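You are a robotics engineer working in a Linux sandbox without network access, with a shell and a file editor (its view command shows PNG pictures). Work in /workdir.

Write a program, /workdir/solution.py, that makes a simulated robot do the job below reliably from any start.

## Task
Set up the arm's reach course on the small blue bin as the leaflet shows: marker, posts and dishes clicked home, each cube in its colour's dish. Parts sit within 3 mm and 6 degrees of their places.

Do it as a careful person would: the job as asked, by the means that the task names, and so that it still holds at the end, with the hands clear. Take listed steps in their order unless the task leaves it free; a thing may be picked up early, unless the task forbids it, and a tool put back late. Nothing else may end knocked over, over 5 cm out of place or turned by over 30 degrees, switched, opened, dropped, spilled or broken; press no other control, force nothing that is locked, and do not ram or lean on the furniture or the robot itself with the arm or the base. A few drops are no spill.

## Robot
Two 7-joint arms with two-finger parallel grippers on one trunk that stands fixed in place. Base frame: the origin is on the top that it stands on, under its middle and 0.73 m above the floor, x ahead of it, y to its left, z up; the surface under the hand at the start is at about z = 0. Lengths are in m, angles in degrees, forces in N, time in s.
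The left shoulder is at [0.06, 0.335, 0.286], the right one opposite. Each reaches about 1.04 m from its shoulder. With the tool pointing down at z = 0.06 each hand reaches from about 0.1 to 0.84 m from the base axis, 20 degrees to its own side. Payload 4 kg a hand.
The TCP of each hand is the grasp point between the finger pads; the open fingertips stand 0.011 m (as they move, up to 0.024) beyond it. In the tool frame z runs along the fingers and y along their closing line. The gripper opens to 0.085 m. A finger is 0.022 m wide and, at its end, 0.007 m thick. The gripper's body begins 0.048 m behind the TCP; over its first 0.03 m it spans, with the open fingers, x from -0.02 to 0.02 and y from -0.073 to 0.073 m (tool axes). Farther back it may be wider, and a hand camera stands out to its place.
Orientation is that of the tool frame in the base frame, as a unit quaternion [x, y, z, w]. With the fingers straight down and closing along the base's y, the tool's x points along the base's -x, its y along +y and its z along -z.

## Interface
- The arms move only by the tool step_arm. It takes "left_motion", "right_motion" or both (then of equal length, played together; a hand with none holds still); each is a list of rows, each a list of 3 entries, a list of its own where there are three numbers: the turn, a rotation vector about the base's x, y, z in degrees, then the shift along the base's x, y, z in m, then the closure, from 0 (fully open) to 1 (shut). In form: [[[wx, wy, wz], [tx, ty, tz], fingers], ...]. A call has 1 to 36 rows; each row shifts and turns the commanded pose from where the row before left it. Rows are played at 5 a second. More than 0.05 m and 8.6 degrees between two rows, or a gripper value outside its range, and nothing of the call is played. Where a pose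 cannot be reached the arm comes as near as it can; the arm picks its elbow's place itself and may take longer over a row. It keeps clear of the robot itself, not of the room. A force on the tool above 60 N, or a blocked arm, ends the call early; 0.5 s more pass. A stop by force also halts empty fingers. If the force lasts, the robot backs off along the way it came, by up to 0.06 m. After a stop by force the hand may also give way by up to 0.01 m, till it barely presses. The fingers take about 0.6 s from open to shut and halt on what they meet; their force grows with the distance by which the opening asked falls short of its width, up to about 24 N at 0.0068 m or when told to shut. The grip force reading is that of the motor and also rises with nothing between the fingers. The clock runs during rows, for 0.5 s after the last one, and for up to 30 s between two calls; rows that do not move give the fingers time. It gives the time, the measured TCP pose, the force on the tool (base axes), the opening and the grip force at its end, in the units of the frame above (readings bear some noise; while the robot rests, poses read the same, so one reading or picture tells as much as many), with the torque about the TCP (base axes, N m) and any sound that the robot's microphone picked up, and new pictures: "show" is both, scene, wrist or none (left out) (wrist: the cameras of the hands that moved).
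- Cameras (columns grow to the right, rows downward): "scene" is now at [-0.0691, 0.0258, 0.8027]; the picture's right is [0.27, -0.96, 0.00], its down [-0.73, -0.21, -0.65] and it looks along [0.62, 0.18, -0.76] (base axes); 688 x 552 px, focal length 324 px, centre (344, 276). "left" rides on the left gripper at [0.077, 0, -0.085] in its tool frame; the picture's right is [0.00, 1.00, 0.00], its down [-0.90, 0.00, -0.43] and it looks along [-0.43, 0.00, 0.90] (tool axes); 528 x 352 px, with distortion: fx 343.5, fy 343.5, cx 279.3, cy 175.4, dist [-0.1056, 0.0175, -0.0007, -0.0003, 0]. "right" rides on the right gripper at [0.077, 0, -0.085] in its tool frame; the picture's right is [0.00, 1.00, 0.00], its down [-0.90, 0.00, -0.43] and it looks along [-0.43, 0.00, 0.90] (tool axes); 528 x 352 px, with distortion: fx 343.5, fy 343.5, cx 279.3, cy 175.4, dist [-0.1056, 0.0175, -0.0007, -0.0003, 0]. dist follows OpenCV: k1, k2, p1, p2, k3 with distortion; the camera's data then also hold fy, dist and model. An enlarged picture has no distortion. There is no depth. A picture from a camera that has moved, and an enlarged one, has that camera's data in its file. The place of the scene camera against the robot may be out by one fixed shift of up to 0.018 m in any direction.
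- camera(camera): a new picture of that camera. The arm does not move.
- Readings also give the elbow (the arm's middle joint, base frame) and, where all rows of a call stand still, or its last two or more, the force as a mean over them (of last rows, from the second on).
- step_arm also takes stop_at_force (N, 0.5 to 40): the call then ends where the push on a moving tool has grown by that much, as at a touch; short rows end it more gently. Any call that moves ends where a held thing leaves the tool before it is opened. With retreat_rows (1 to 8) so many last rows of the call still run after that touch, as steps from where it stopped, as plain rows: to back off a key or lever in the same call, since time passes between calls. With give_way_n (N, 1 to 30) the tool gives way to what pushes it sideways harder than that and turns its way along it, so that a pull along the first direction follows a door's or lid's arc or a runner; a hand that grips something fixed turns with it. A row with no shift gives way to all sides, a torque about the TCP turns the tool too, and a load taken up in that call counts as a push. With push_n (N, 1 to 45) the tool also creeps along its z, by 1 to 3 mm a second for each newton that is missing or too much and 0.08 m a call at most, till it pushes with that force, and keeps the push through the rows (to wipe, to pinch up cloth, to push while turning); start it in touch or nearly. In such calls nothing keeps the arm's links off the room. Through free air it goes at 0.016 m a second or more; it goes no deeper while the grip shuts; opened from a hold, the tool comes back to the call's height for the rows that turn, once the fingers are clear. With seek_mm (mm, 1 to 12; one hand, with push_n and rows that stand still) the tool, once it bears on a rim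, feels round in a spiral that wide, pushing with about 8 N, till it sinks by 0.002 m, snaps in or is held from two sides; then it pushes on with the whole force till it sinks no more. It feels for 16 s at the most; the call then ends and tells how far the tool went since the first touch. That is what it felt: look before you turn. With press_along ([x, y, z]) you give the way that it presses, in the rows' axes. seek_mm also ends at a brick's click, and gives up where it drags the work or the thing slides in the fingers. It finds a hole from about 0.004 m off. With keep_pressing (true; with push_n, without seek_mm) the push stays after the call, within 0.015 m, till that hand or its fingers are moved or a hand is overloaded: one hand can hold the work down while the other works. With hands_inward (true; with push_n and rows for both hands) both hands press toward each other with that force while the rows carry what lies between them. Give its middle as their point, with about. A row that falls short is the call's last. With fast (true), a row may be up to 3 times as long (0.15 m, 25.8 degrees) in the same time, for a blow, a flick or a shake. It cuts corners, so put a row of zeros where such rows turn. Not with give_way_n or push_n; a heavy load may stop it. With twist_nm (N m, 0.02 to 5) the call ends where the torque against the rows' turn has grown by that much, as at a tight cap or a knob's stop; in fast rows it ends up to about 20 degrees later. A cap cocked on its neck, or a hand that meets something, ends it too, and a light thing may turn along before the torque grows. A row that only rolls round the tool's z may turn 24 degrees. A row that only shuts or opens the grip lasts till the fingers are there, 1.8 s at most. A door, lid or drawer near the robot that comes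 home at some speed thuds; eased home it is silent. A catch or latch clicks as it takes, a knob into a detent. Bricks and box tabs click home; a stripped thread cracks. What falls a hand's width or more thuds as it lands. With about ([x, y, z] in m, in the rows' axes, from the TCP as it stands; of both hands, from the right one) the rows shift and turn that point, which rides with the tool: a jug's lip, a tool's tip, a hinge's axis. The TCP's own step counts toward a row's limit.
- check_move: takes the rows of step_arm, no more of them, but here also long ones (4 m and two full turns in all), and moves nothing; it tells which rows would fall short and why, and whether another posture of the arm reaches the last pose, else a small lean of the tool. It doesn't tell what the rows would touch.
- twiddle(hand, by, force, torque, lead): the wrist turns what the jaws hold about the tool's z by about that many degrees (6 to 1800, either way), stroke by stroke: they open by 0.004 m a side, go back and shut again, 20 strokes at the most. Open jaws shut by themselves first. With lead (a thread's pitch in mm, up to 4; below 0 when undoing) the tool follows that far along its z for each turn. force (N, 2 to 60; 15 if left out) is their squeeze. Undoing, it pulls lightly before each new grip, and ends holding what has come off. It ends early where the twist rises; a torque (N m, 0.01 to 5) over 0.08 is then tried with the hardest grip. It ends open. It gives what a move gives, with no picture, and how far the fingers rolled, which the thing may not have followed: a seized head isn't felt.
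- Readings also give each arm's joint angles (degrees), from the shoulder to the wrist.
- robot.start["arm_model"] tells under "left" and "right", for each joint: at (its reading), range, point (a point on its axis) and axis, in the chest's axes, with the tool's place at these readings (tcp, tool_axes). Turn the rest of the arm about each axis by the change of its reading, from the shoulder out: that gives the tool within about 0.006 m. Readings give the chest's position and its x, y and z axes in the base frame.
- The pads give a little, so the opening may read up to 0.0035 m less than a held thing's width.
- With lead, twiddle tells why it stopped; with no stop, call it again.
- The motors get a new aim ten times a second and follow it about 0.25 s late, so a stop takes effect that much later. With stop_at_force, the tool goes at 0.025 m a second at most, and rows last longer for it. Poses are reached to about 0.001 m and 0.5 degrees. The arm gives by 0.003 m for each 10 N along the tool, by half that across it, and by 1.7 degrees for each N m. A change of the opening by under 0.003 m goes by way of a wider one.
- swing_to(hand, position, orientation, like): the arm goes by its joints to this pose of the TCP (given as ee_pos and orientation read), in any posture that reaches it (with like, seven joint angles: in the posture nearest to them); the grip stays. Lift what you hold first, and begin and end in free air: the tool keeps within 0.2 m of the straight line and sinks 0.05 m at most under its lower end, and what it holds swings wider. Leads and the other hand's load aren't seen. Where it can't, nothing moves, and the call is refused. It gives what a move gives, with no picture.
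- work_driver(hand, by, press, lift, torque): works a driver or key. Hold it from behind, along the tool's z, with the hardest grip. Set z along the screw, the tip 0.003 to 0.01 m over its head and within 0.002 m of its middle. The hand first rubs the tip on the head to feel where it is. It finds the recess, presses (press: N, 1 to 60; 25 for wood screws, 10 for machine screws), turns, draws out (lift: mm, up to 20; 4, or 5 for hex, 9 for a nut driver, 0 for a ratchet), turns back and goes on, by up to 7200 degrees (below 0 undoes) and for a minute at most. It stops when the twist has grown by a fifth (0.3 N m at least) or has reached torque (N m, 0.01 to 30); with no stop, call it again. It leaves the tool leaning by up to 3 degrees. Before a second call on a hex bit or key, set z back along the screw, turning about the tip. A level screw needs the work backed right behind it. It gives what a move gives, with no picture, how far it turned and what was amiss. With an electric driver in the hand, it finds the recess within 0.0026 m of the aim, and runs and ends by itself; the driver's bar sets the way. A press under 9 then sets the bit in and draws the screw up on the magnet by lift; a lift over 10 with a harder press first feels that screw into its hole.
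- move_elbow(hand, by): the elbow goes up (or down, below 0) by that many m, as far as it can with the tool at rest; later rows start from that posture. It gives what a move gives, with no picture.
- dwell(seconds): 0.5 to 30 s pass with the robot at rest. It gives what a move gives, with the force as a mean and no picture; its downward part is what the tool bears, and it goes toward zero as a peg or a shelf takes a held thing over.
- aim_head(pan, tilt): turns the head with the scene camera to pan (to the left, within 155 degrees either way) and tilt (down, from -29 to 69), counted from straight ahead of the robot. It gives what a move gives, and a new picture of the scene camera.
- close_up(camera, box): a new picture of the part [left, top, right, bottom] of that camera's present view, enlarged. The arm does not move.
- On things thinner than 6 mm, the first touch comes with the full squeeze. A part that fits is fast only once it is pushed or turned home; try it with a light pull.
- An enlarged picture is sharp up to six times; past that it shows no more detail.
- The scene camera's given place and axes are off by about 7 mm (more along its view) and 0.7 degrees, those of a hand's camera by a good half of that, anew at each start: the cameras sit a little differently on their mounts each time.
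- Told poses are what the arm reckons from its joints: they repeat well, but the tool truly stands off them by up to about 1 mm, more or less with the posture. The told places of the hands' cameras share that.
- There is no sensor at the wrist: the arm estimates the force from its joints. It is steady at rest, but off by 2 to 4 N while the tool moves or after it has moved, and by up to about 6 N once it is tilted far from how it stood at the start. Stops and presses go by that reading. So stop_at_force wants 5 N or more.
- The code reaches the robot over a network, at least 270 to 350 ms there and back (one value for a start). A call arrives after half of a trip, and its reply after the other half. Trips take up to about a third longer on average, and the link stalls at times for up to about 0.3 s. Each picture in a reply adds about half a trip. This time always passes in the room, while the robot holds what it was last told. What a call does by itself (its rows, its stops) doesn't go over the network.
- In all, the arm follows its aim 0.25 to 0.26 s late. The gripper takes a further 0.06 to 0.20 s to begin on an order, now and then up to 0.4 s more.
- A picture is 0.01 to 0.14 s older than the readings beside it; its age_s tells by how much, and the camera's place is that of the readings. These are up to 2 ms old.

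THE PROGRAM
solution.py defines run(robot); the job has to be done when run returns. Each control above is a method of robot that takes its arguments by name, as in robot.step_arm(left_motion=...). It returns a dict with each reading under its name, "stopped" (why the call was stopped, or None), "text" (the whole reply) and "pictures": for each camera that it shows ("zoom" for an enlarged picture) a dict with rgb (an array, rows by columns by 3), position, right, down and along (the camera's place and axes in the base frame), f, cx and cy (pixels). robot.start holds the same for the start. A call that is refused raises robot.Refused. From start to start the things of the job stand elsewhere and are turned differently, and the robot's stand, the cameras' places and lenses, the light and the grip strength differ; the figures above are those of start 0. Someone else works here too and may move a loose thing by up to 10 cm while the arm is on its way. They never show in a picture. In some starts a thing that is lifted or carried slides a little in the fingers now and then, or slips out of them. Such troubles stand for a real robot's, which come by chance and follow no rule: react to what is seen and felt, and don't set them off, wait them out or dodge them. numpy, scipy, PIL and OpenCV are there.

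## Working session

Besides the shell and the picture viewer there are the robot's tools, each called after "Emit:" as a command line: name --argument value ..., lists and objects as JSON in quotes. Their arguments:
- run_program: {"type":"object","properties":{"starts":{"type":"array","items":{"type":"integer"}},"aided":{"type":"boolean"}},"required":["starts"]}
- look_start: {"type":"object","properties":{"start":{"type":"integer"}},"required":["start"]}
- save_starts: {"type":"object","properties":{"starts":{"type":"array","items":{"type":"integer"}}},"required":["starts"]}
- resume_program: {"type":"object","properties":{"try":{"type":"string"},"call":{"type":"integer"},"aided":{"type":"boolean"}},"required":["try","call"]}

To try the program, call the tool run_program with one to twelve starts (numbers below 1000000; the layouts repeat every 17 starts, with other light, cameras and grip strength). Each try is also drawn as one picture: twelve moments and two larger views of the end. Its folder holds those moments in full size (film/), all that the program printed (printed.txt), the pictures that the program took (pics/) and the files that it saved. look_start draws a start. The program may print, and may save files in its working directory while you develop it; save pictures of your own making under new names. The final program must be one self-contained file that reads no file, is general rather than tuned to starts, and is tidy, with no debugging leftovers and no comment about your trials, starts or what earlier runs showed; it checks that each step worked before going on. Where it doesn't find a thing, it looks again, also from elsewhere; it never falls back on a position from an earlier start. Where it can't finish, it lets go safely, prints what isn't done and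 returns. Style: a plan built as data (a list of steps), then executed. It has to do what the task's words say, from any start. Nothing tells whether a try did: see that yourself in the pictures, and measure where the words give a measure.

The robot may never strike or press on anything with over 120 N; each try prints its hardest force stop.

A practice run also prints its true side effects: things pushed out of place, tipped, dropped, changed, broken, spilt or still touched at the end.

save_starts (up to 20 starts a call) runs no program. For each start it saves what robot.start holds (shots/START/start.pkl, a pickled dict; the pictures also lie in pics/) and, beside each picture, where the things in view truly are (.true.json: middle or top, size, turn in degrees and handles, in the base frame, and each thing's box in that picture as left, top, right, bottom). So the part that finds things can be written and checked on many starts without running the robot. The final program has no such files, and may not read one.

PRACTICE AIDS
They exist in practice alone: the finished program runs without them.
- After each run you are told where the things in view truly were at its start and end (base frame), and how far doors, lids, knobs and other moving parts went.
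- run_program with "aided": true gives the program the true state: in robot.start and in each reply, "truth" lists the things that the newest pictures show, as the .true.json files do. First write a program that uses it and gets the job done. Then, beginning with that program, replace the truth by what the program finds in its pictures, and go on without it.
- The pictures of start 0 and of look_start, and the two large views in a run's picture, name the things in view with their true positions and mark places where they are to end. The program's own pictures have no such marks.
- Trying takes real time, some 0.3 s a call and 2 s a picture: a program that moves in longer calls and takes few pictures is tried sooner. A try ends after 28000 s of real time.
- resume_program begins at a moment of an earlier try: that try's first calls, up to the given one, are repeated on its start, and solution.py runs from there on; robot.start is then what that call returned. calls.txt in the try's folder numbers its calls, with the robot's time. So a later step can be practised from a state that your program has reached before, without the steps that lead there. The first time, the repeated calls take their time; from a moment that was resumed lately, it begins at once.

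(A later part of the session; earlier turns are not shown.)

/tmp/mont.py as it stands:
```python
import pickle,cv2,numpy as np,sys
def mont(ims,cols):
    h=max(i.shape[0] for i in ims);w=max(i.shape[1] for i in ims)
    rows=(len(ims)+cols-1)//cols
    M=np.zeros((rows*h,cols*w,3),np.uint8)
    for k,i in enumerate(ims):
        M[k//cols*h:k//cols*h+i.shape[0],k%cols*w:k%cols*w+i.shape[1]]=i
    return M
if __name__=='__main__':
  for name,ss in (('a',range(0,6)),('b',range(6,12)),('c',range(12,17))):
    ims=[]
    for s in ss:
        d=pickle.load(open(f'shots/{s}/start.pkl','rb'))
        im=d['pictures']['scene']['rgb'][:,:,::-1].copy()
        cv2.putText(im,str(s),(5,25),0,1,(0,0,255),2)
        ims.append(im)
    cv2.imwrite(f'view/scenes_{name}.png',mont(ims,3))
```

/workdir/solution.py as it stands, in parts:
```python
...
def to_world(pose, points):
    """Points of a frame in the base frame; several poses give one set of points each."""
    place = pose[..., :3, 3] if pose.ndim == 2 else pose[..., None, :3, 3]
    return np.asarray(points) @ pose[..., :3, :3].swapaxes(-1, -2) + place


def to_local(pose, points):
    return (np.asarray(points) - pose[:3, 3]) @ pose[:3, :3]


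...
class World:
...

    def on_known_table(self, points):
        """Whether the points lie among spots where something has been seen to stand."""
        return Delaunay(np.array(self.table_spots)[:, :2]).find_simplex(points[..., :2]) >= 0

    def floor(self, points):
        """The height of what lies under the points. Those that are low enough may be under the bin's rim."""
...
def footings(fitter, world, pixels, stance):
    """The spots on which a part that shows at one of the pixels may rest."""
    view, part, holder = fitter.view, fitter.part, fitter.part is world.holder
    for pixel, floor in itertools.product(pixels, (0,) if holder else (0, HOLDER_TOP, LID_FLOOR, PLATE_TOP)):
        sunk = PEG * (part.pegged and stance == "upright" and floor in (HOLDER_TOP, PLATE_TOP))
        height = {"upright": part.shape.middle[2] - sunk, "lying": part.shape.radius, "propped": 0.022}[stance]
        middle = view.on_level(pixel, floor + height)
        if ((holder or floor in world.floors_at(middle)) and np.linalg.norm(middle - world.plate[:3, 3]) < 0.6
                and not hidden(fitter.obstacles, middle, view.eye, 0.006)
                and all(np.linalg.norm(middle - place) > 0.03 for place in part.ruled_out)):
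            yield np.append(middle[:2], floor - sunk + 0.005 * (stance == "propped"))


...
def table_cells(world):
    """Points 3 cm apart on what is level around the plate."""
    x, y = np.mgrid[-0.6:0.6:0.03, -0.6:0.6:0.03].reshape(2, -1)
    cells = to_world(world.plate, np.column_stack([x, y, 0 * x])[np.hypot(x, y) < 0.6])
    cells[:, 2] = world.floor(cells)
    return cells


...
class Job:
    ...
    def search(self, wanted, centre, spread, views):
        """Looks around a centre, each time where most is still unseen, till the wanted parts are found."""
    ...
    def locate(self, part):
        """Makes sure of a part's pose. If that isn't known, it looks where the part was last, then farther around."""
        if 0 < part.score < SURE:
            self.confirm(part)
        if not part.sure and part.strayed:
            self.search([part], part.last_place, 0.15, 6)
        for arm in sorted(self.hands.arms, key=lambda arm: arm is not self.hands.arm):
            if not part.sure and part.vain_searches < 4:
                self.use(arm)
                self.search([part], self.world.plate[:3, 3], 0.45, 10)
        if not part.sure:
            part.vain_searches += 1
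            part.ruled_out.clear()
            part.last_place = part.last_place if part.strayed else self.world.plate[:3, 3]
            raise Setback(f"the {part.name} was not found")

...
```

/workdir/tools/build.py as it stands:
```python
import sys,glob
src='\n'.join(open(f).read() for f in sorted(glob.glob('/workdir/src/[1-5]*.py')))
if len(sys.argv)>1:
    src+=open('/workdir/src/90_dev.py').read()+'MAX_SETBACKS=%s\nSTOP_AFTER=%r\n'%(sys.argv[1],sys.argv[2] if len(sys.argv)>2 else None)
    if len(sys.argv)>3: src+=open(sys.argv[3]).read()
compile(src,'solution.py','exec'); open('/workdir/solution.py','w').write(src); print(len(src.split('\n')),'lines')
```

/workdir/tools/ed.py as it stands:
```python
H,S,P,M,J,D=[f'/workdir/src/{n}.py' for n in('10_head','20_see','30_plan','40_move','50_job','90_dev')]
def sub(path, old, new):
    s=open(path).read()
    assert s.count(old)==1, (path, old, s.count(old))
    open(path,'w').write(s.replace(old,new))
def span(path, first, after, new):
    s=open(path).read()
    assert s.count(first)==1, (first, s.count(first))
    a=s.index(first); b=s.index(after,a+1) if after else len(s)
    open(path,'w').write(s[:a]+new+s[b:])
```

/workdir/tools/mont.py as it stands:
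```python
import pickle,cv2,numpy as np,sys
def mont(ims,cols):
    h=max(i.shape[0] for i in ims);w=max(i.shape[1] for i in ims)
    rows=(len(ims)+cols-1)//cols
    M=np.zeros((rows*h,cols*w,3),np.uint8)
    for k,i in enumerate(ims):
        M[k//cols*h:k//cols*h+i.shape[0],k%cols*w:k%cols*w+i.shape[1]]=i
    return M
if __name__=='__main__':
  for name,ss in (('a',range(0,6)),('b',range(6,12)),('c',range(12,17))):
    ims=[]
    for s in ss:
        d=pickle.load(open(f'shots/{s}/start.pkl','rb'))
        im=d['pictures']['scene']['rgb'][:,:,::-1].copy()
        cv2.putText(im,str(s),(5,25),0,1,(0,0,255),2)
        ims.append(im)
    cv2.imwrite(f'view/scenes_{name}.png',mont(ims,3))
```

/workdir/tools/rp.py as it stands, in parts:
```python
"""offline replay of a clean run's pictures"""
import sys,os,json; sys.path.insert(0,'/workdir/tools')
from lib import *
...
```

```bash
cd /workdir && cat > /tmp/e4.py <<'EOF'
import sys; sys.path.insert(0,'/workdir/tools')
from ed import *
sub(H,'''    def on_known_table(self, points):''','''    def in_workplace(self, points):
        """Whether a part may be at the points: not far from the bin, beyond the table's edge or across the next one."""
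        x, y, _ = np.moveaxis(to_local(self.plate, points), -1, 0)
        return (np.hypot(x, y) < 0.6) & (x < 0.43) & (y > -0.28)

    def on_known_table(self, points):''')
sub(S,'''and np.linalg.norm(middle - world.plate[:3, 3]) < 0.6
''','''and world.in_workplace(middle)
''')
sub(P,'''    cells = to_world(world.plate, np.column_stack([x, y, 0 * x])[np.hypot(x, y) < 0.6])
    cells[:, 2] = world.floor(cells)
    return cells
''','''    cells = to_world(world.plate, np.column_stack([x, y, 0 * x]))
    cells[:, 2] = world.floor(cells)
    return cells[world.in_workplace(cells)]
''')
sub(J,'''        if not part.sure and part.strayed:
            self.search([part], part.last_place, 0.15, 6)
        for arm in sorted(self.hands.arms, key=lambda arm: arm is not self.hands.arm):
            if not part.sure and part.vain_searches < 4:
''','''        hopeful = part.vain_searches < 5
        if hopeful and not part.sure and part.strayed:
            self.search([part], part.last_place, 0.15, 6)
        for arm in sorted(self.hands.arms, key=lambda arm: arm is not self.hands.arm):
            if hopeful and not part.sure:
''')
EOF
python3 /tmp/e4.py && python3 tools/build.py && awk 'length>120' solution.py; python3 tools/unused.py; OMP_NUM_THREADS=1 python3 tools/t_plan.py 10 14 12; cat tools/rp.py | head -40; cp -r src src_v10; cp solution.py view/solution_v10.py
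```

```text
2229 lines
unused def run
edges unused local eye
10: sm a-90 c6.9 SIDE[ 0.31 -0.08] r11 sp9 | 9s
14: sm a60 c4.6 SIDE[ 0.35 -0.11] r12 sp16 | yp a50 c3.4 SIDE[ 0.36 -0.1 ] r22 sp16 | oc a-25 c2.3 SIDE[0.74 0.39] r11 sp22 | 12s
12: 7s
"""offline replay of a clean run's pictures"""
import sys,os,json; sys.path.insert(0,'/workdir/tools')
from lib import *
from mont import mont
class _R: Refused=KeyError
def pics(run):
    out={}
    for f in glob.glob(f'/workdir/runs/{run}/pics/*.png'):
        b=os.path.basename(f)[:-4]; n,cam=b.split('_')
        if cam in('left','right') and int(n)>0: out[int(n)]=(f,cam)
    return dict(sorted(out.items()))
def pic(f):
    j=json.load(open(f[:-4]+'.json')); j['rgb']=cv2.imread(f)[...,::-1].copy(); return j
def tool_of(p):
    told=make_pose(np.stack([p[k] for k in ('right','down','along')],1),p['position'])
    T=told@np.linalg.inv(make_pose(CAMERA_AXES,CAMERA_PLACE)); T[:3,:3]=Rotation.from_matrix(T[:3,:3]).as_matrix(); return T
class Run:
    def __init__(s,run,plate_xy,cal=6):
        s.run=run; s.P=pics(run); lay=int(run.split('start')[1])%17
        r=_R(); r.start=pickle.load(open(f'/workdir/shots/{lay}/start.pkl','rb'))
        s.J=Job(r); s.W=s.J.world; s.H=s.J.hands; s.W.stay_high=False
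        first=list(s.P.items())[:cal+3]; s.side=first[0][1][1]
        s.casts={c:np.median([grey_balance(pic(f)['rgb']) for n,(f,cc) in list(s.P.items()) if cc==c][:15] or [np.ones(3)],0) for c in('left','right')}
        sight=[]; plate=None; s.mount=np.zeros(7)
        for n,(f,c) in first:
            v=s.view(n)
            if plate is None or len(sight)<1:
                q=find_plate(v,np.array([*plate_xy,PLATE_TOP]))
                if q is None or np.linalg.norm(v.eye-q[:3,3])>0.4: continue
                plate=q
            h,px=match_holes(v,plate)
            if len(h)>=6: sight.append((v,h,px))
            if len(sight)==4: break
        s.W.plate,s.mount,mis=adjust(sight,plate,with_mount=True); s.last_cal=n
        a=[a for a in s.H.arms if a.side==s.side][0]; a.mount=s.mount; a.calibrated=True
        for b in s.H.arms: s.H.state={**s.H.state,b.side+'_joint angles':np.degrees(b.parked[0])}
        s.H.select(a)
        for n,(f,c) in first[:3]:
            L,sc=find_leaflet(s.view(n))
            if sc>1.2: s.W.leaflet=L; break
```

Emit:
run_program --starts '[309,311,315,316,318,320,307,313,314,319,322,310]'

```text
start 309: the program ran to its end; ended at 726 s after 330 calls; force stops 0; side effects: none; picture: runs/027_start309/film.png
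truly, at the start (base frame, m): target cube middle [0.376, 0.312, 0.016], turned -13.0 degrees; target cube middle [0.02, 0.136, 0.016], turned 114.0 degrees; target cube middle [0.292, 0.337, 0.016], turned -112.0 degrees; target cube middle [0.09, 0.223, 0.016], turned 173.0 degrees; start marker middle [0.117, -0.18, 0.015], turned -49.0 degrees; target post middle [0.107, -0.117, 0.025], turned 33.0 degrees; target dish middle [0.175, 0.367, 0.012], turned -145.0 degrees; target post middle [0.355, -0.105, 0.038], turned 91.0 degrees; target dish middle [0.462, 0.286, 0.012], turned 92.0 degrees; target post middle [0.181, -0.109, 0.045], turned 91.0 degrees; target dish middle [0.193, 0.268, 0.012], turned 114.0 degrees; target post middle [0.297, -0.106, 0.052], turned 91.0 degrees; target dish middle [0.366, 0.232, 0.012], turned 84.0 degrees; peg plate middle [0.258, 0.08, 0.125], turned 90.0 degrees; small bin lid middle [0.255, 0.08, 0.119], turned 90.0 degrees; small bin middle [0.255, 0.08, 0.063], turned 90.0 degrees
truly, at the end (base frame, m): target cube middle [0.303, 0.033, 0.194], turned 1.0 degrees; target cube middle [0.257, 0.125, 0.209], turned 0.0 degrees; target cube middle [0.212, 0.032, 0.223], turned -89.0 degrees; target cube middle [0.165, 0.078, 0.237], turned 180.0 degrees; start marker middle [0.348, 0.124, 0.136], turned -18.0 degrees; target post middle [0.303, 0.034, 0.146], turned 29.0 degrees; target dish middle [0.303, 0.034, 0.173], turned -130.0 degrees; target post middle [0.256, 0.123, 0.153], turned 121.0 degrees; target dish middle [0.256, 0.123, 0.187], turned 92.0 degrees; target post middle [0.211, 0.033, 0.16], turned 91.0 degrees; target dish middle [0.211, 0.033, 0.201], turned 116.0 degrees; target post middle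 [0.164, 0.078, 0.167], turned 62.0 degrees; target dish middle [0.164, 0.078, 0.215], turned 9.0 degrees; wheel roller middle [0.143, -0.597, 0.02], turned 90.0 degrees; wheel roller middle [0.143, -0.649, 0.02], turned 90.0 degrees; power plug middle [0.247, 0.589, 0.008], turned 90.0 degrees
The course is set up.

start 311: the program ran to its end; ended at 669 s after 310 calls; force stops 0; side effects: none; picture: runs/027_start311/film.png
truly, at the start (base frame, m): target cube middle [0.845, 0.269, 0.016], turned -70.0 degrees; target cube middle [0.462, 0.452, 0.016], turned -86.0 degrees; target cube middle [0.651, 0.425, 0.016], turned 179.0 degrees; target cube middle [0.866, 0.335, 0.016], turned 77.0 degrees; start marker middle [0.518, 0.004, 0.015], turned 68.0 degrees; target post middle [0.599, -0.018, 0.025], turned -89.0 degrees; target dish middle [0.724, 0.381, 0.012], turned -13.0 degrees; target post middle [0.43, 0.132, 0.038], turned 39.0 degrees; target dish middle [0.755, 0.501, 0.012], turned 17.0 degrees; target post middle [0.321, 0.267, 0.045], turned 39.0 degrees; target dish middle [0.584, 0.483, 0.012], turned -107.0 degrees; target post middle [0.394, 0.177, 0.052], turned 39.0 degrees; target dish middle [0.76, 0.28, 0.012], turned 34.0 degrees; course leaflet middle [0.296, 0.49, 0.133], turned 46.0 degrees; peg plate middle [0.592, 0.228, 0.125], turned 45.0 degrees
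truly, at the end (base frame, m): target cube middle [0.591, 0.163, 0.194], turned -45.0 degrees; target cube middle [0.622, 0.26, 0.209], turned -134.0 degrees; target cube middle [0.527, 0.229, 0.223], turned 135.0 degrees; target cube middle [0.525, 0.293, 0.237], turned 46.0 degrees; start marker middle [0.687, 0.195, 0.136], turned 53.0 degrees; target post middle [0.591, 0.164, 0.146], turned -62.0 degrees; target dish middle [0.591, 0.164, 0.173], turned -51.0 degrees; target post middle [0.622, 0.26, 0.153], turned 38.0 degrees; target dish middle [0.622, 0.26, 0.187], turned -28.0 degrees; target post middle [0.526, 0.228, 0.16], turned -6.0 degrees; target dish middle [0.526, 0.228, 0.201], turned -153.0 degrees; target post middle [0.525, 0.293, 0.167], turned 39.0 degrees; target dish middle [0.525, 0.293, 0.215], turned 20.0 degrees; course leaflet middle [0.307, 0.486, 0.133], turned 48.0 degrees
The course is set up.

start 315: the program ran to its end; ended at 660 s after 298 calls; force stops 0; side effects: none; picture: runs/027_start315/film.png
truly, at the start (base frame, m): target cube middle [0.612, 0.617, 0.016], turned 42.0 degrees; target cube middle [0.555, 0.562, 0.016], turned 54.0 degrees; target cube middle [0.868, 0.376, 0.016], turned 16.0 degrees; target cube middle [0.496, 0.53, 0.016], turned 26.0 degrees; start marker middle [0.528, 0.055, 0.015], turned -120.0 degrees; target post middle [0.371, 0.072, 0.025], turned -110.0 degrees; target dish middle [0.75, 0.473, 0.012], turned 44.0 degrees; target post middle [0.432, 0.129, 0.038], turned 43.0 degrees; target dish middle [0.825, 0.307, 0.012], turned -107.0 degrees; target post middle [0.314, 0.256, 0.045], turned 43.0 degrees; target dish middle [0.656, 0.437, 0.012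], turned -16.0 degrees; target post middle [0.393, 0.171, 0.052], turned 43.0 degrees; target dish middle [0.731, 0.365, 0.012], turned 149.0 degrees; course leaflet middle [0.232, 0.575, 0.133], turned 28.0 degrees; peg plate middle [0.557, 0.263, 0.125], turned 45.0 degrees; small bin lid middle [0.555, 0.265, 0.119], turned 45.0 degrees
truly, at the end (base frame, m): target cube middle [0.555, 0.2, 0.194], turned 46.0 degrees; target cube middle [0.586, 0.296, 0.209], turned 45.0 degrees; target cube middle [0.49, 0.265, 0.222], turned -44.0 degrees; target cube middle [0.491, 0.328, 0.237], turned 46.0 degrees; start marker middle [0.652, 0.231, 0.136], turned -105.0 degrees; target post middle [0.556, 0.199, 0.146], turned -50.0 degrees; target dish middle [0.556, 0.199, 0.173], turned 0.0 degrees; target post middle [0.586, 0.296, 0.153], turned 43.0 degrees; target dish middle [0.586, 0.296, 0.187], turned -137.0 degrees; target post middle [0.49, 0.264, 0.16], turned 28.0 degrees; target dish middle [0.49, 0.264, 0.201], turned -59.0 degrees; target post middle [0.489, 0.328, 0.167], turned 59.0 degrees; target dish middle [0.489, 0.328, 0.215], turned 75.0 degrees; course leaflet middle [0.232, 0.575, 0.133], turned 28.0 degrees
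The course is set up.

start 316: the program ran to its end; ended at 712 s after 334 calls; force stops 0; side effects: none; picture: runs/027_start316/film.png
truly, at the start (base frame, m): target cube middle [0.788, 0.491, 0.016], turned -87.0 degrees; target cube middle [0.676, 0.476, 0.016], turned 131.0 degrees; target cube middle [0.727, 0.514, 0.016], turned 151.0 degrees; target cube middle [0.516, 0.675, 0.016], turned 0.0 degrees; start marker middle [0.439, 0.032, 0.016], turned 130.0 degrees; target post middle [0.371, 0.104, 0.025], turned -127.0 degrees; target dish middle [0.702, 0.377, 0.012], turned 66.0 degrees; target post middle [0.44, 0.115, 0.038], turned 39.0 degrees; target dish middle [0.606, 0.512, 0.012], turned 145.0 degrees; target post middle [0.332, 0.251, 0.045], turned 39.0 degrees; target dish middle [0.431, 0.552, 0.012], turned 30.0 degrees; target post middle [0.404, 0.16, 0.052], turned 39.0 degrees; target dish middle [0.8, 0.402, 0.012], turned -42.0 degrees; course leaflet middle [0.207, 0.597, 0.133], turned 59.0 degrees; peg plate middle [0.522, 0.298, 0.125], turned 45.0 degrees; small bin lid middle [0.52, 0.301, 0.119], turned 45.0 degrees
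truly, at the end (base frame, m): target cube middle [0.519, 0.234, 0.195], turned -135.0 degrees; target cube middle [0.548, 0.33, 0.209], turned 135.0 degrees; target cube middle [0.453, 0.299, 0.222], turned 136.0 degrees; target cube middle [0.451, 0.363, 0.237], turned -45.0 degrees; start marker middle [0.614, 0.266, 0.136], turned -56.0 degrees; target post middle [0.519, 0.234, 0.146], turned -112.0 degrees; target dish middle [0.519, 0.234, 0.173], turned 11.0 degrees; target post middle [0.549, 0.331, 0.153], turned 35.0 degrees; target dish middle [0.549, 0.331, 0.187], turned 145.0 degrees; target post middle [0.453, 0.299, 0.16], turned 38.0 degrees; target dish middle [0.453, 0.299, 0.201], turned 31.0 degrees; target post middle [0.452, 0.363, 0.167], turned 84.0 degrees; target dish middle [0.453, 0.363, 0.215], turned 42.0 degrees; course leaflet middle [0.207, 0.597, 0.133], turned 59.0 degrees
put in the pink dish: the pink dish slipped out of the fingers
The course is set up.

start 318: the program ran to its end; ended at 599 s after 291 calls; force stops 0; side effects: none; picture: runs/027_start318/film.png
truly, at the start (base frame, m): target cube middle [0.839, 0.315, 0.016], turned 175.0 degrees; target cube middle [0.636, 0.541, 0.016], turned 66.0 degrees; target cube middle [0.704, 0.497, 0.016], turned -143.0 degrees; target cube middle [0.683, 0.617, 0.016], turned 16.0 degrees; start marker middle [0.363, -0.05, 0.015], turned -174.0 degrees; target post middle [0.578, 0.034, 0.025], turned -162.0 degrees; target dish middle [0.623, 0.434, 0.012], turned -143.0 degrees; target post middle [0.48, 0.11, 0.038], turned 42.0 degrees; target dish middle [0.754, 0.448, 0.012], turned -59.0 degrees; target post middle [0.364, 0.239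, 0.045], turned 42.0 degrees; target dish middle [0.547, 0.522, 0.012], turned -61.0 degrees; target post middle [0.442, 0.153, 0.052], turned 42.0 degrees; course leaflet middle [0.327, 0.561, 0.133], turned 43.0 degrees; post holder middle [0.442, 0.153, 0.009], turned 42.0 degrees; peg plate middle [0.592, 0.228, 0.125], turned 45.0 degrees; small bin lid middle [0.59, 0.23, 0.119], turned 45.0 degrees
truly, at the end (base frame, m): target cube middle [0.591, 0.165, 0.194], turned 136.0 degrees; target cube middle [0.621, 0.261, 0.209], turned 45.0 degrees; target cube middle [0.524, 0.229, 0.223], turned -135.0 degrees; target cube middle [0.524, 0.294, 0.236], turned -44.0 degrees; start marker middle [0.686, 0.195, 0.136], turned 172.0 degrees; target post middle [0.59, 0.164, 0.146], turned -162.0 degrees; target dish middle [0.591, 0.164, 0.173], turned -159.0 degrees; target post middle [0.621, 0.26, 0.153], turned 43.0 degrees; target dish middle [0.622, 0.26, 0.187], turned -88.0 degrees; target post middle [0.525, 0.229, 0.16], turned 27.0 degrees; target dish middle [0.525, 0.229, 0.201], turned -76.0 degrees; target post middle [0.524, 0.293, 0.167], turned 73.0 degrees; target dish middle [0.524, 0.293, 0.215], turned -143.0 degrees; course leaflet middle [0.327, 0.561, 0.133], turned 43.0 degrees
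The course is set up.

start 320: the program ran to its end; ended at 826 s after 372 calls; force stops 0; side effects: none; picture: runs/027_start320/film.png
truly, at the start (base frame, m): target cube middle [0.779, 0.29, 0.016], turned -116.0 degrees; target cube middle [0.597, 0.454, 0.016], turned 78.0 degrees; target cube middle [0.861, 0.377, 0.016], turned -103.0 degrees; target cube middle [0.658, 0.404, 0.016], turned 23.0 degrees; start marker middle [0.474, 0.011, 0.016], turned -86.0 degrees; target post middle [0.531, -0.003, 0.007], turned -128.0 degrees; target dish middle [0.715, 0.356, 0.012], turned -153.0 degrees; target post middle [0.431, 0.127, 0.038], turned 37.0 degrees; target dish middle [0.881, 0.268, 0.012], turned 118.0 degrees; target post middle [0.326, 0.266, 0.045], turned 37.0 degrees; target dish middle [0.491, 0.461, 0.012], turned -125.0 degrees; target post middle [0.396, 0.173, 0.052], turned 37.0 degrees; target dish middle [0.774, 0.409, 0.012], turned 51.0 degrees; course leaflet middle [0.368, 0.593, 0.133], turned 53.0 degrees; post holder middle [0.396, 0.173, 0.009], turned 37.0 degrees; peg plate middle [0.592, 0.228, 0.125], turned 45.0 degrees
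truly, at the end (base frame, m): target cube middle [0.591, 0.162, 0.194], turned -45.0 degrees; target cube middle [0.621, 0.258, 0.208], turned 135.0 degrees; target cube middle [0.525, 0.227, 0.223], turned -135.0 degrees; target cube middle [0.525, 0.291, 0.236], turned 45.0 degrees; start marker middle [0.687, 0.194, 0.136], turned 69.0 degrees; target post middle [0.591, 0.162, 0.146], turned -87.0 degrees; target dish middle [0.591, 0.162, 0.173], turned 177.0 degrees; target post middle [0.622, 0.258, 0.153], turned 37.0 degrees; target dish middle [0.622, 0.258, 0.187], turned 133.0 degrees; target post middle [0.526, 0.227, 0.16], turned 68.0 degrees; target dish middle [0.527, 0.227, 0.201], turned -114.0 degrees; target post middle [0.525, 0.291, 0.167], turned 53.0 degrees; target dish middle [0.525, 0.291, 0.215], turned 68.0 degrees; course leaflet middle [0.368, 0.593, 0.133], turned 53.0 degrees
put in the start marker: the start marker slipped out of the fingers
The course is set up.

start 307: the program ran to its end; ended at 843 s after 351 calls; force stops 0; side effects: none; picture: runs/027_start307/film.png
truly, at the start (base frame, m): target cube middle [0.931, 0.321, 0.016], turned -72.0 degrees; target cube middle [0.549, 0.492, 0.016], turned -139.0 degrees; target cube middle [0.691, 0.522, 0.016], turned 72.0 degrees; target cube middle [0.58, 0.55, 0.016], turned -89.0 degrees; start marker middle [0.7, 0.039, 0.015], turned -62.0 degrees; target post middle [0.386, 0.339, 0.025], turned -109.0 degrees; target dish middle [0.458, 0.413, 0.012], turned 144.0 degrees; target post middle [0.541, 0.033, 0.038], turned 46.0 degrees; target dish middle [0.843, 0.282, 0.012], turned -119.0 degrees; target post middle [0.416, 0.154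, 0.045], turned 46.0 degrees; target dish middle [0.741, 0.434, 0.012], turned 146.0 degrees; target post middle [0.499, 0.073, 0.052], turned 46.0 degrees; target dish middle [0.677, 0.373, 0.012], turned 47.0 degrees; peg plate middle [0.592, 0.228, 0.125], turned 45.0 degrees; small bin lid middle [0.59, 0.23, 0.119], turned 45.0 degrees; course leaflet middle [0.296, 0.539, 0.133], turned 56.0 degrees
truly, at the end (base frame, m): target cube middle [0.589, 0.165, 0.194], turned -45.0 degrees; target cube middle [0.62, 0.26, 0.209], turned -136.0 degrees; target cube middle [0.525, 0.229, 0.223], turned 45.0 degrees; target cube middle [0.524, 0.294, 0.237], turned -135.0 degrees; start marker middle [0.685, 0.196, 0.136], turned 10.0 degrees; target post middle [0.589, 0.164, 0.146], turned -124.0 degrees; target dish middle [0.589, 0.164, 0.173], turned 130.0 degrees; target post middle [0.62, 0.261, 0.153], turned 16.0 degrees; target dish middle [0.62, 0.261, 0.187], turned -105.0 degrees; target post middle [0.524, 0.23, 0.16], turned 61.0 degrees; target dish middle [0.525, 0.23, 0.201], turned 146.0 degrees; target post middle [0.524, 0.294, 0.167], turned 91.0 degrees; target dish middle [0.524, 0.294, 0.215], turned 92.0 degrees; course leaflet middle [0.296, 0.539, 0.133], turned 56.0 degrees
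The course is set up.

start 313: the program ran to its end; ended at 614 s after 290 calls; force stops 0; side effects: none; picture: runs/027_start313/film.png
truly, at the start (base frame, m): target cube middle [0.81, 0.404, 0.016], turned -122.0 degrees; target cube middle [0.575, 0.669, 0.016], turned -175.0 degrees; target cube middle [0.635, 0.57, 0.016], turned -28.0 degrees; start marker middle [0.193, 0.17, 0.015], turned -177.0 degrees; target post middle [0.329, 0.433, 0.025], turned -43.0 degrees; target dish middle [0.715, 0.342, 0.012], turned 52.0 degrees; target post middle [0.447, 0.16, 0.038], turned 45.0 degrees; target dish middle [0.813, 0.294, 0.012], turned -13.0 degrees; target post middle [0.324, 0.283, 0.045], turned 45.0 degrees; target dish middle [0.658, 0.474, 0.012], turned 140.0 degrees; target post middle [0.406, 0.201, 0.052], turned 45.0 degrees; target dish middle [0.539, 0.56, 0.012], turned -47.0 degrees; course leaflet middle [0.251, 0.605, 0.133], turned 59.0 degrees; peg plate middle [0.522, 0.298, 0.125], turned 45.0 degrees; small bin lid middle [0.52, 0.3, 0.119], turned 45.0 degrees; post holder middle [0.406, 0.201, 0.009], turned 45.0 degrees
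truly, at the end (base frame, m): target cube middle [0.521, 0.234, 0.194], turned -135.0 degrees; target cube middle [0.551, 0.331, 0.209], turned 136.0 degrees; target cube middle [0.455, 0.299, 0.223], turned -45.0 degrees; target cube middle [0.453, 0.363, 0.237], turned 45.0 degrees; start marker middle [0.616, 0.266, 0.136], turned 169.0 degrees; target post middle [0.52, 0.234, 0.146], turned -59.0 degrees; target dish middle [0.52, 0.234, 0.173], turned 7.0 degrees; target post middle [0.551, 0.33, 0.153], turned 61.0 degrees; target dish middle [0.551, 0.33, 0.187], turned -43.0 degrees; target post middle [0.455, 0.299, 0.16], turned 46.0 degrees; target dish middle [0.456, 0.299, 0.201], turned 95.0 degrees; target post middle [0.454, 0.363, 0.167], turned 76.0 degrees; target dish middle [0.454, 0.363, 0.215], turned -107.0 degrees; course leaflet middle [0.251, 0.605, 0.133], turned 59.0 degrees
The course is set up.

start 314: the program ran to its end; ended at 644 s after 296 calls; force stops 0; side effects: none; picture: runs/027_start314/film.png
truly, at the start (base frame, m): target cube middle [0.861, 0.38, 0.016], turned 134.0 degrees; target cube middle [0.661, 0.48, 0.016], turned -68.0 degrees; target cube middle [0.759, 0.435, 0.016], turned 72.0 degrees; target cube middle [0.614, 0.424, 0.016], turned 127.0 degrees; start marker middle [0.395, 0.201, 0.015], turned -32.0 degrees; target post middle [0.386, 0.331, 0.025], turned 0.0 degrees; target dish middle [0.718, 0.515, 0.012], turned -46.0 degrees; target post middle [0.473, 0.003, 0.038], turned 60.0 degrees; target dish middle [0.82, 0.228, 0.012], turned 66.0 degrees; target post middle [0.323, 0.091, 0.045], turned 60.0 degrees; target dish middle [0.687, 0.391, 0.012], turned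 -82.0 degrees; target post middle [0.423, 0.032, 0.052], turned 60.0 degrees; target dish middle [0.788, 0.358, 0.012], turned 69.0 degrees; course leaflet middle [0.355, 0.593, 0.133], turned 54.0 degrees; post holder middle [0.423, 0.032, 0.009], turned 60.0 degrees; peg plate middle [0.592, 0.228, 0.125], turned 45.0 degrees
truly, at the end (base frame, m): target cube middle [0.588, 0.161, 0.194], turned 137.0 degrees; target cube middle [0.617, 0.258, 0.208], turned -133.0 degrees; target cube middle [0.523, 0.225, 0.222], turned 47.0 degrees; target cube middle [0.52, 0.288, 0.237], turned 136.0 degrees; start marker middle [0.685, 0.194, 0.136], turned -60.0 degrees; target post middle [0.589, 0.161, 0.146], turned 1.0 degrees; target dish middle [0.589, 0.161, 0.173], turned -104.0 degrees; target post middle [0.618, 0.258, 0.153], turned 61.0 degrees; target dish middle [0.619, 0.257, 0.187], turned 53.0 degrees; target post middle [0.523, 0.224, 0.16], turned 61.0 degrees; target dish middle [0.523, 0.225, 0.201], turned -109.0 degrees; target post middle [0.521, 0.289, 0.167], turned 120.0 degrees; target dish middle [0.521, 0.289, 0.215], turned 11.0 degrees; course leaflet middle [0.355, 0.593, 0.133], turned 54.0 degrees
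The course is set up.

start 319: the program ran to its end; ended at 733 s after 331 calls; force stops 0; side effects: none; picture: runs/027_start319/film.png
truly, at the start (base frame, m): target cube middle [0.667, 0.376, 0.016], turned -172.0 degrees; target cube middle [0.71, 0.541, 0.016], turned -86.0 degrees; target cube middle [0.766, 0.264, 0.016], turned 143.0 degrees; target cube middle [0.573, 0.558, 0.016], turned 31.0 degrees; start marker middle [0.373, -0.007, 0.015], turned -109.0 degrees; target post middle [0.436, 0.185, 0.025], turned -81.0 degrees; target dish middle [0.879, 0.39, 0.012], turned 116.0 degrees; target post middle [0.482, 0.052, 0.038], turned 47.0 degrees; target dish middle [0.72, 0.433, 0.012], turned 58.0 degrees; target post middle [0.355, 0.171, 0.045], turned 47.0 degrees; target dish middle [0.473, 0.432, 0.012], turned -165.0 degrees; target post middle [0.439, 0.092, 0.052], turned 47.0 degrees; target dish middle [0.661, 0.486, 0.012], turned -148.0 degrees; course leaflet middle [0.381, 0.566, 0.133], turned 44.0 degrees; post holder middle [0.439, 0.092, 0.009], turned 47.0 degrees; peg plate middle [0.592, 0.228, 0.125], turned 45.0 degrees
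truly, at the end (base frame, m): target cube middle [0.592, 0.164, 0.195], turned -134.0 degrees; target cube middle [0.623, 0.261, 0.209], turned -135.0 degrees; target cube middle [0.526, 0.229, 0.223], turned 135.0 degrees; target cube middle [0.526, 0.292, 0.237], turned 45.0 degrees; start marker middle [0.688, 0.195, 0.136], turned -19.0 degrees; target post middle [0.592, 0.163, 0.146], turned -96.0 degrees; target dish middle [0.592, 0.163, 0.173], turned 116.0 degrees; target post middle [0.622, 0.26, 0.153], turned 92.0 degrees; target dish middle [0.623, 0.26, 0.187], turned 28.0 degrees; target post middle [0.527, 0.228, 0.16], turned 107.0 degrees; target dish middle [0.528, 0.227, 0.201], turned 180.0 degrees; target post middle [0.526, 0.293, 0.167], turned 62.0 degrees; target dish middle [0.526, 0.293, 0.215], turned -149.0 degrees; course leaflet middle [0.381, 0.566, 0.133], turned 44.0 degrees
The course is set up.

start 322: the program ran to its end; ended at 1657 s after 664 calls; force stops 0; side effects: course dish green on the floor; picture: runs/027_start322/film.png
truly, at the start (base frame, m): target cube middle [0.676, 0.341, 0.016], turned 126.0 degrees; target cube middle [0.662, 0.506, 0.016], turned 48.0 degrees; target cube middle [0.822, 0.415, 0.016], turned -5.0 degrees; target cube middle [0.709, 0.46, 0.016], turned -124.0 degrees; start marker middle [0.749, 0.22, 0.015], turned -16.0 degrees; target post middle [0.255, 0.287, 0.025], turned 160.0 degrees; target dish middle [0.61, 0.447, 0.012], turned 35.0 degrees; target post middle [0.486, 0.097, 0.038], turned 39.0 degrees; target dish middle [0.754, 0.367, 0.012], turned -54.0 degrees; target post middle [0.376, 0.232, 0.045], turned 39.0 degrees; target dish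 middle [0.543, 0.557, 0.012], turned 31.0 degrees; target post middle [0.45, 0.142, 0.052], turned 39.0 degrees; target dish middle [0.67, 0.589, 0.012], turned -29.0 degrees; course leaflet middle [0.204, 0.591, 0.133], turned 46.0 degrees; post holder middle [0.45, 0.142, 0.009], turned 39.0 degrees; peg plate middle [0.522, 0.298, 0.125], turned 45.0 degrees
truly, at the end (base frame, m): target cube middle [0.518, 0.232, 0.194], turned 135.0 degrees; target cube middle [0.662, 0.506, 0.016], turned 48.0 degrees; target cube middle [0.453, 0.296, 0.223], turned -44.0 degrees; target cube middle [0.45, 0.36, 0.237], turned -135.0 degrees; start marker middle [0.614, 0.264, 0.136], turned 13.0 degrees; target post middle [0.518, 0.232, 0.146], turned 129.0 degrees; target dish middle [0.518, 0.232, 0.173], turned 35.0 degrees; target post middle [0.549, 0.328, 0.153], turned 54.0 degrees; target dish middle [1.473, 0.276, -0.718], turned 93.0 degrees; target post middle [0.452, 0.296, 0.16], turned 40.0 degrees; target dish middle [0.452, 0.297, 0.201], turned 31.0 degrees; target post middle [0.452, 0.361, 0.167], turned 55.0 degrees; target dish middle [0.452, 0.362, 0.215], turned 4.0 degrees; course leaflet middle [0.204, 0.591, 0.133], turned 46.0 degrees
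put in the green dish: the green dish slipped out of the fingers
put in the green dish: the green dish slipped out of the fingers
put in the green dish: the green dish was not found
put in the green dish: the green dish was not found
put in the green dish: the green dish was not found
put in the green dish: the green dish was not found
put in the green dish: the green dish was not found
put in the green dish: the green dish was not found
put in the green dish: the green dish was not found
put in the green dish: the green dish was not found
put in the green dish: the green dish was not found
put in the green dish: the green dish was not found
put in the green dish: the green dish was not found
Not done: green dish, green cube

start 310: the program ran to its end; ended at 685 s after 319 calls; force stops 0; side effects: none; picture: runs/027_start310/film.png
truly, at the start (base frame, m): target cube middle [0.9, 0.291, 0.016], turned 169.0 degrees; target cube middle [0.653, 0.573, 0.016], turned 71.0 degrees; target cube middle [0.673, 0.368, 0.016], turned -138.0 degrees; target cube middle [0.729, 0.492, 0.016], turned 21.0 degrees; start marker middle [0.558, 0.052, 0.015], turned 134.0 degrees; target post middle [0.418, -0.054, 0.025], turned -82.0 degrees; target dish middle [0.723, 0.406, 0.012], turned -46.0 degrees; target post middle [0.497, 0.01, 0.038], turned 44.0 degrees; target dish middle [0.826, 0.243, 0.012], turned -73.0 degrees; target post middle [0.377, 0.136, 0.045], turned 44.0 degrees; target dish middle [0.639, 0.477, 0.012], turned 116.0 degrees; target post middle [0.457, 0.052, 0.052], turned 44.0 degrees; target dish middle [0.793, 0.353, 0.012], turned 128.0 degrees; course leaflet middle [0.324, 0.542, 0.133], turned 60.0 degrees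; peg plate middle [0.592, 0.228, 0.125], turned 45.0 degrees; small bin lid middle [0.59, 0.23, 0.119], turned 45.0 degrees
truly, at the end (base frame, m): target cube middle [0.591, 0.162, 0.194], turned 135.0 degrees; target cube middle [0.621, 0.26, 0.209], turned 46.0 degrees; target cube middle [0.525, 0.228, 0.223], turned -135.0 degrees; target cube middle [0.523, 0.293, 0.237], turned 45.0 degrees; start marker middle [0.687, 0.195, 0.136], turned 147.0 degrees; target post middle [0.591, 0.163, 0.146], turned -36.0 degrees; target dish middle [0.591, 0.163, 0.173], turned -60.0 degrees; target post middle [0.622, 0.259, 0.153], turned 88.0 degrees; target dish middle [0.622, 0.259, 0.187], turned -102.0 degrees; target post middle [0.525, 0.228, 0.16], turned 88.0 degrees; target dish middle [0.526, 0.228, 0.201], turned 85.0 degrees; target post middle [0.524, 0.292, 0.167], turned 44.0 degrees; target dish middle [0.525, 0.292, 0.215], turned 65.0 degrees; course leaflet middle [0.324, 0.542, 0.133], turned 60.0 degrees
put in the pink dish: the pink dish slipped out of the fingers
The course is set up.
```

```bash
cd /workdir; cmp solution.py view/solution_v10.py && echo same; cat tools/offs.py; cat tools/lastpics.py; OMP_NUM_THREADS=1 python3 tools/lastpics.py view/last.png 027; grep -n -i 'slip\|left the\|thud' runs/027_start322/calls.txt | head; wc -l runs/027_start322/calls.txt; head -5 runs/027_start322/calls.txt
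```

```text
same
"""offs.py < lines 'start: cubes(4 x y z yaw) marker(x y z) posts/dishes(8 x y z)': offsets against a plate fitted to marker and posts"""
import sys,numpy as np
H=np.array([(1,-2),(-1,-1),(1,0),(-1,1),(0,2)])*[45,46.]
for l in sys.stdin:
    if ':' not in l: continue
    s,v=l.split(':'); v=np.array(v.split(),float)
    C=v[:16].reshape(4,4); M=v[16:19]; PD=v[19:].reshape(4,2,3)
    P=np.vstack([M[:2],PD[:,0,:2]]); a,b=H-H.mean(0),P-P.mean(0)
    th=np.arctan2((a[:,0]*b[:,1]-a[:,1]*b[:,0]).sum(),(a*b).sum()); R=np.array([[np.cos(th),-np.sin(th)],[np.sin(th),np.cos(th)]])
    G=a@R.T+P.mean(0); z=np.arange(4)
    peg=np.linalg.norm(np.c_[P-G,np.r_[M[2]-136,PD[:,0,2]-146-7*z]],axis=1)
    dish=np.linalg.norm(np.c_[PD[:,1,:2]-G[1:],PD[:,1,2]-173-14*z],axis=1)
    cube=np.linalg.norm(np.c_[C[:,:2]-G[1:],C[:,2]-194.5-14*z],axis=1)
    print(s,'plate yaw %.1f'%np.degrees(th),'worst mm: pegs %.1f dishes %.1f cubes %.1f'%(peg.max(),dish.max(),cube.max()),'cube turn %.1f'%np.abs((C[:,3]-np.degrees(th)+45)%90-45).max())
"""last wrist picture of each try of a run: lastpics.py out RUN..."""
import sys,glob,cv2,numpy as np
sys.path.insert(0,'/workdir/tools')
from mont import mont
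ims=[]
for run in sys.argv[2:]:
    for d in sorted(glob.glob(f'/workdir/runs/{run}_*')):
        f=sorted(p for p in glob.glob(d+'/pics/*.png') if 'left' in p or 'right' in p)[-1]
        im=cv2.imread(f); cv2.putText(im,d.split('/')[-1],(3,14),0,0.5,(0,0,255),1); ims.append(im)
cv2.imwrite(sys.argv[1],mont(ims,2))
664 runs/027_start322/calls.txt
1 4.3 s swing_to
2 8.7 s swing_to
3 9.1 s camera
4 9.8 s close_up
5 10.7 s close_up
```

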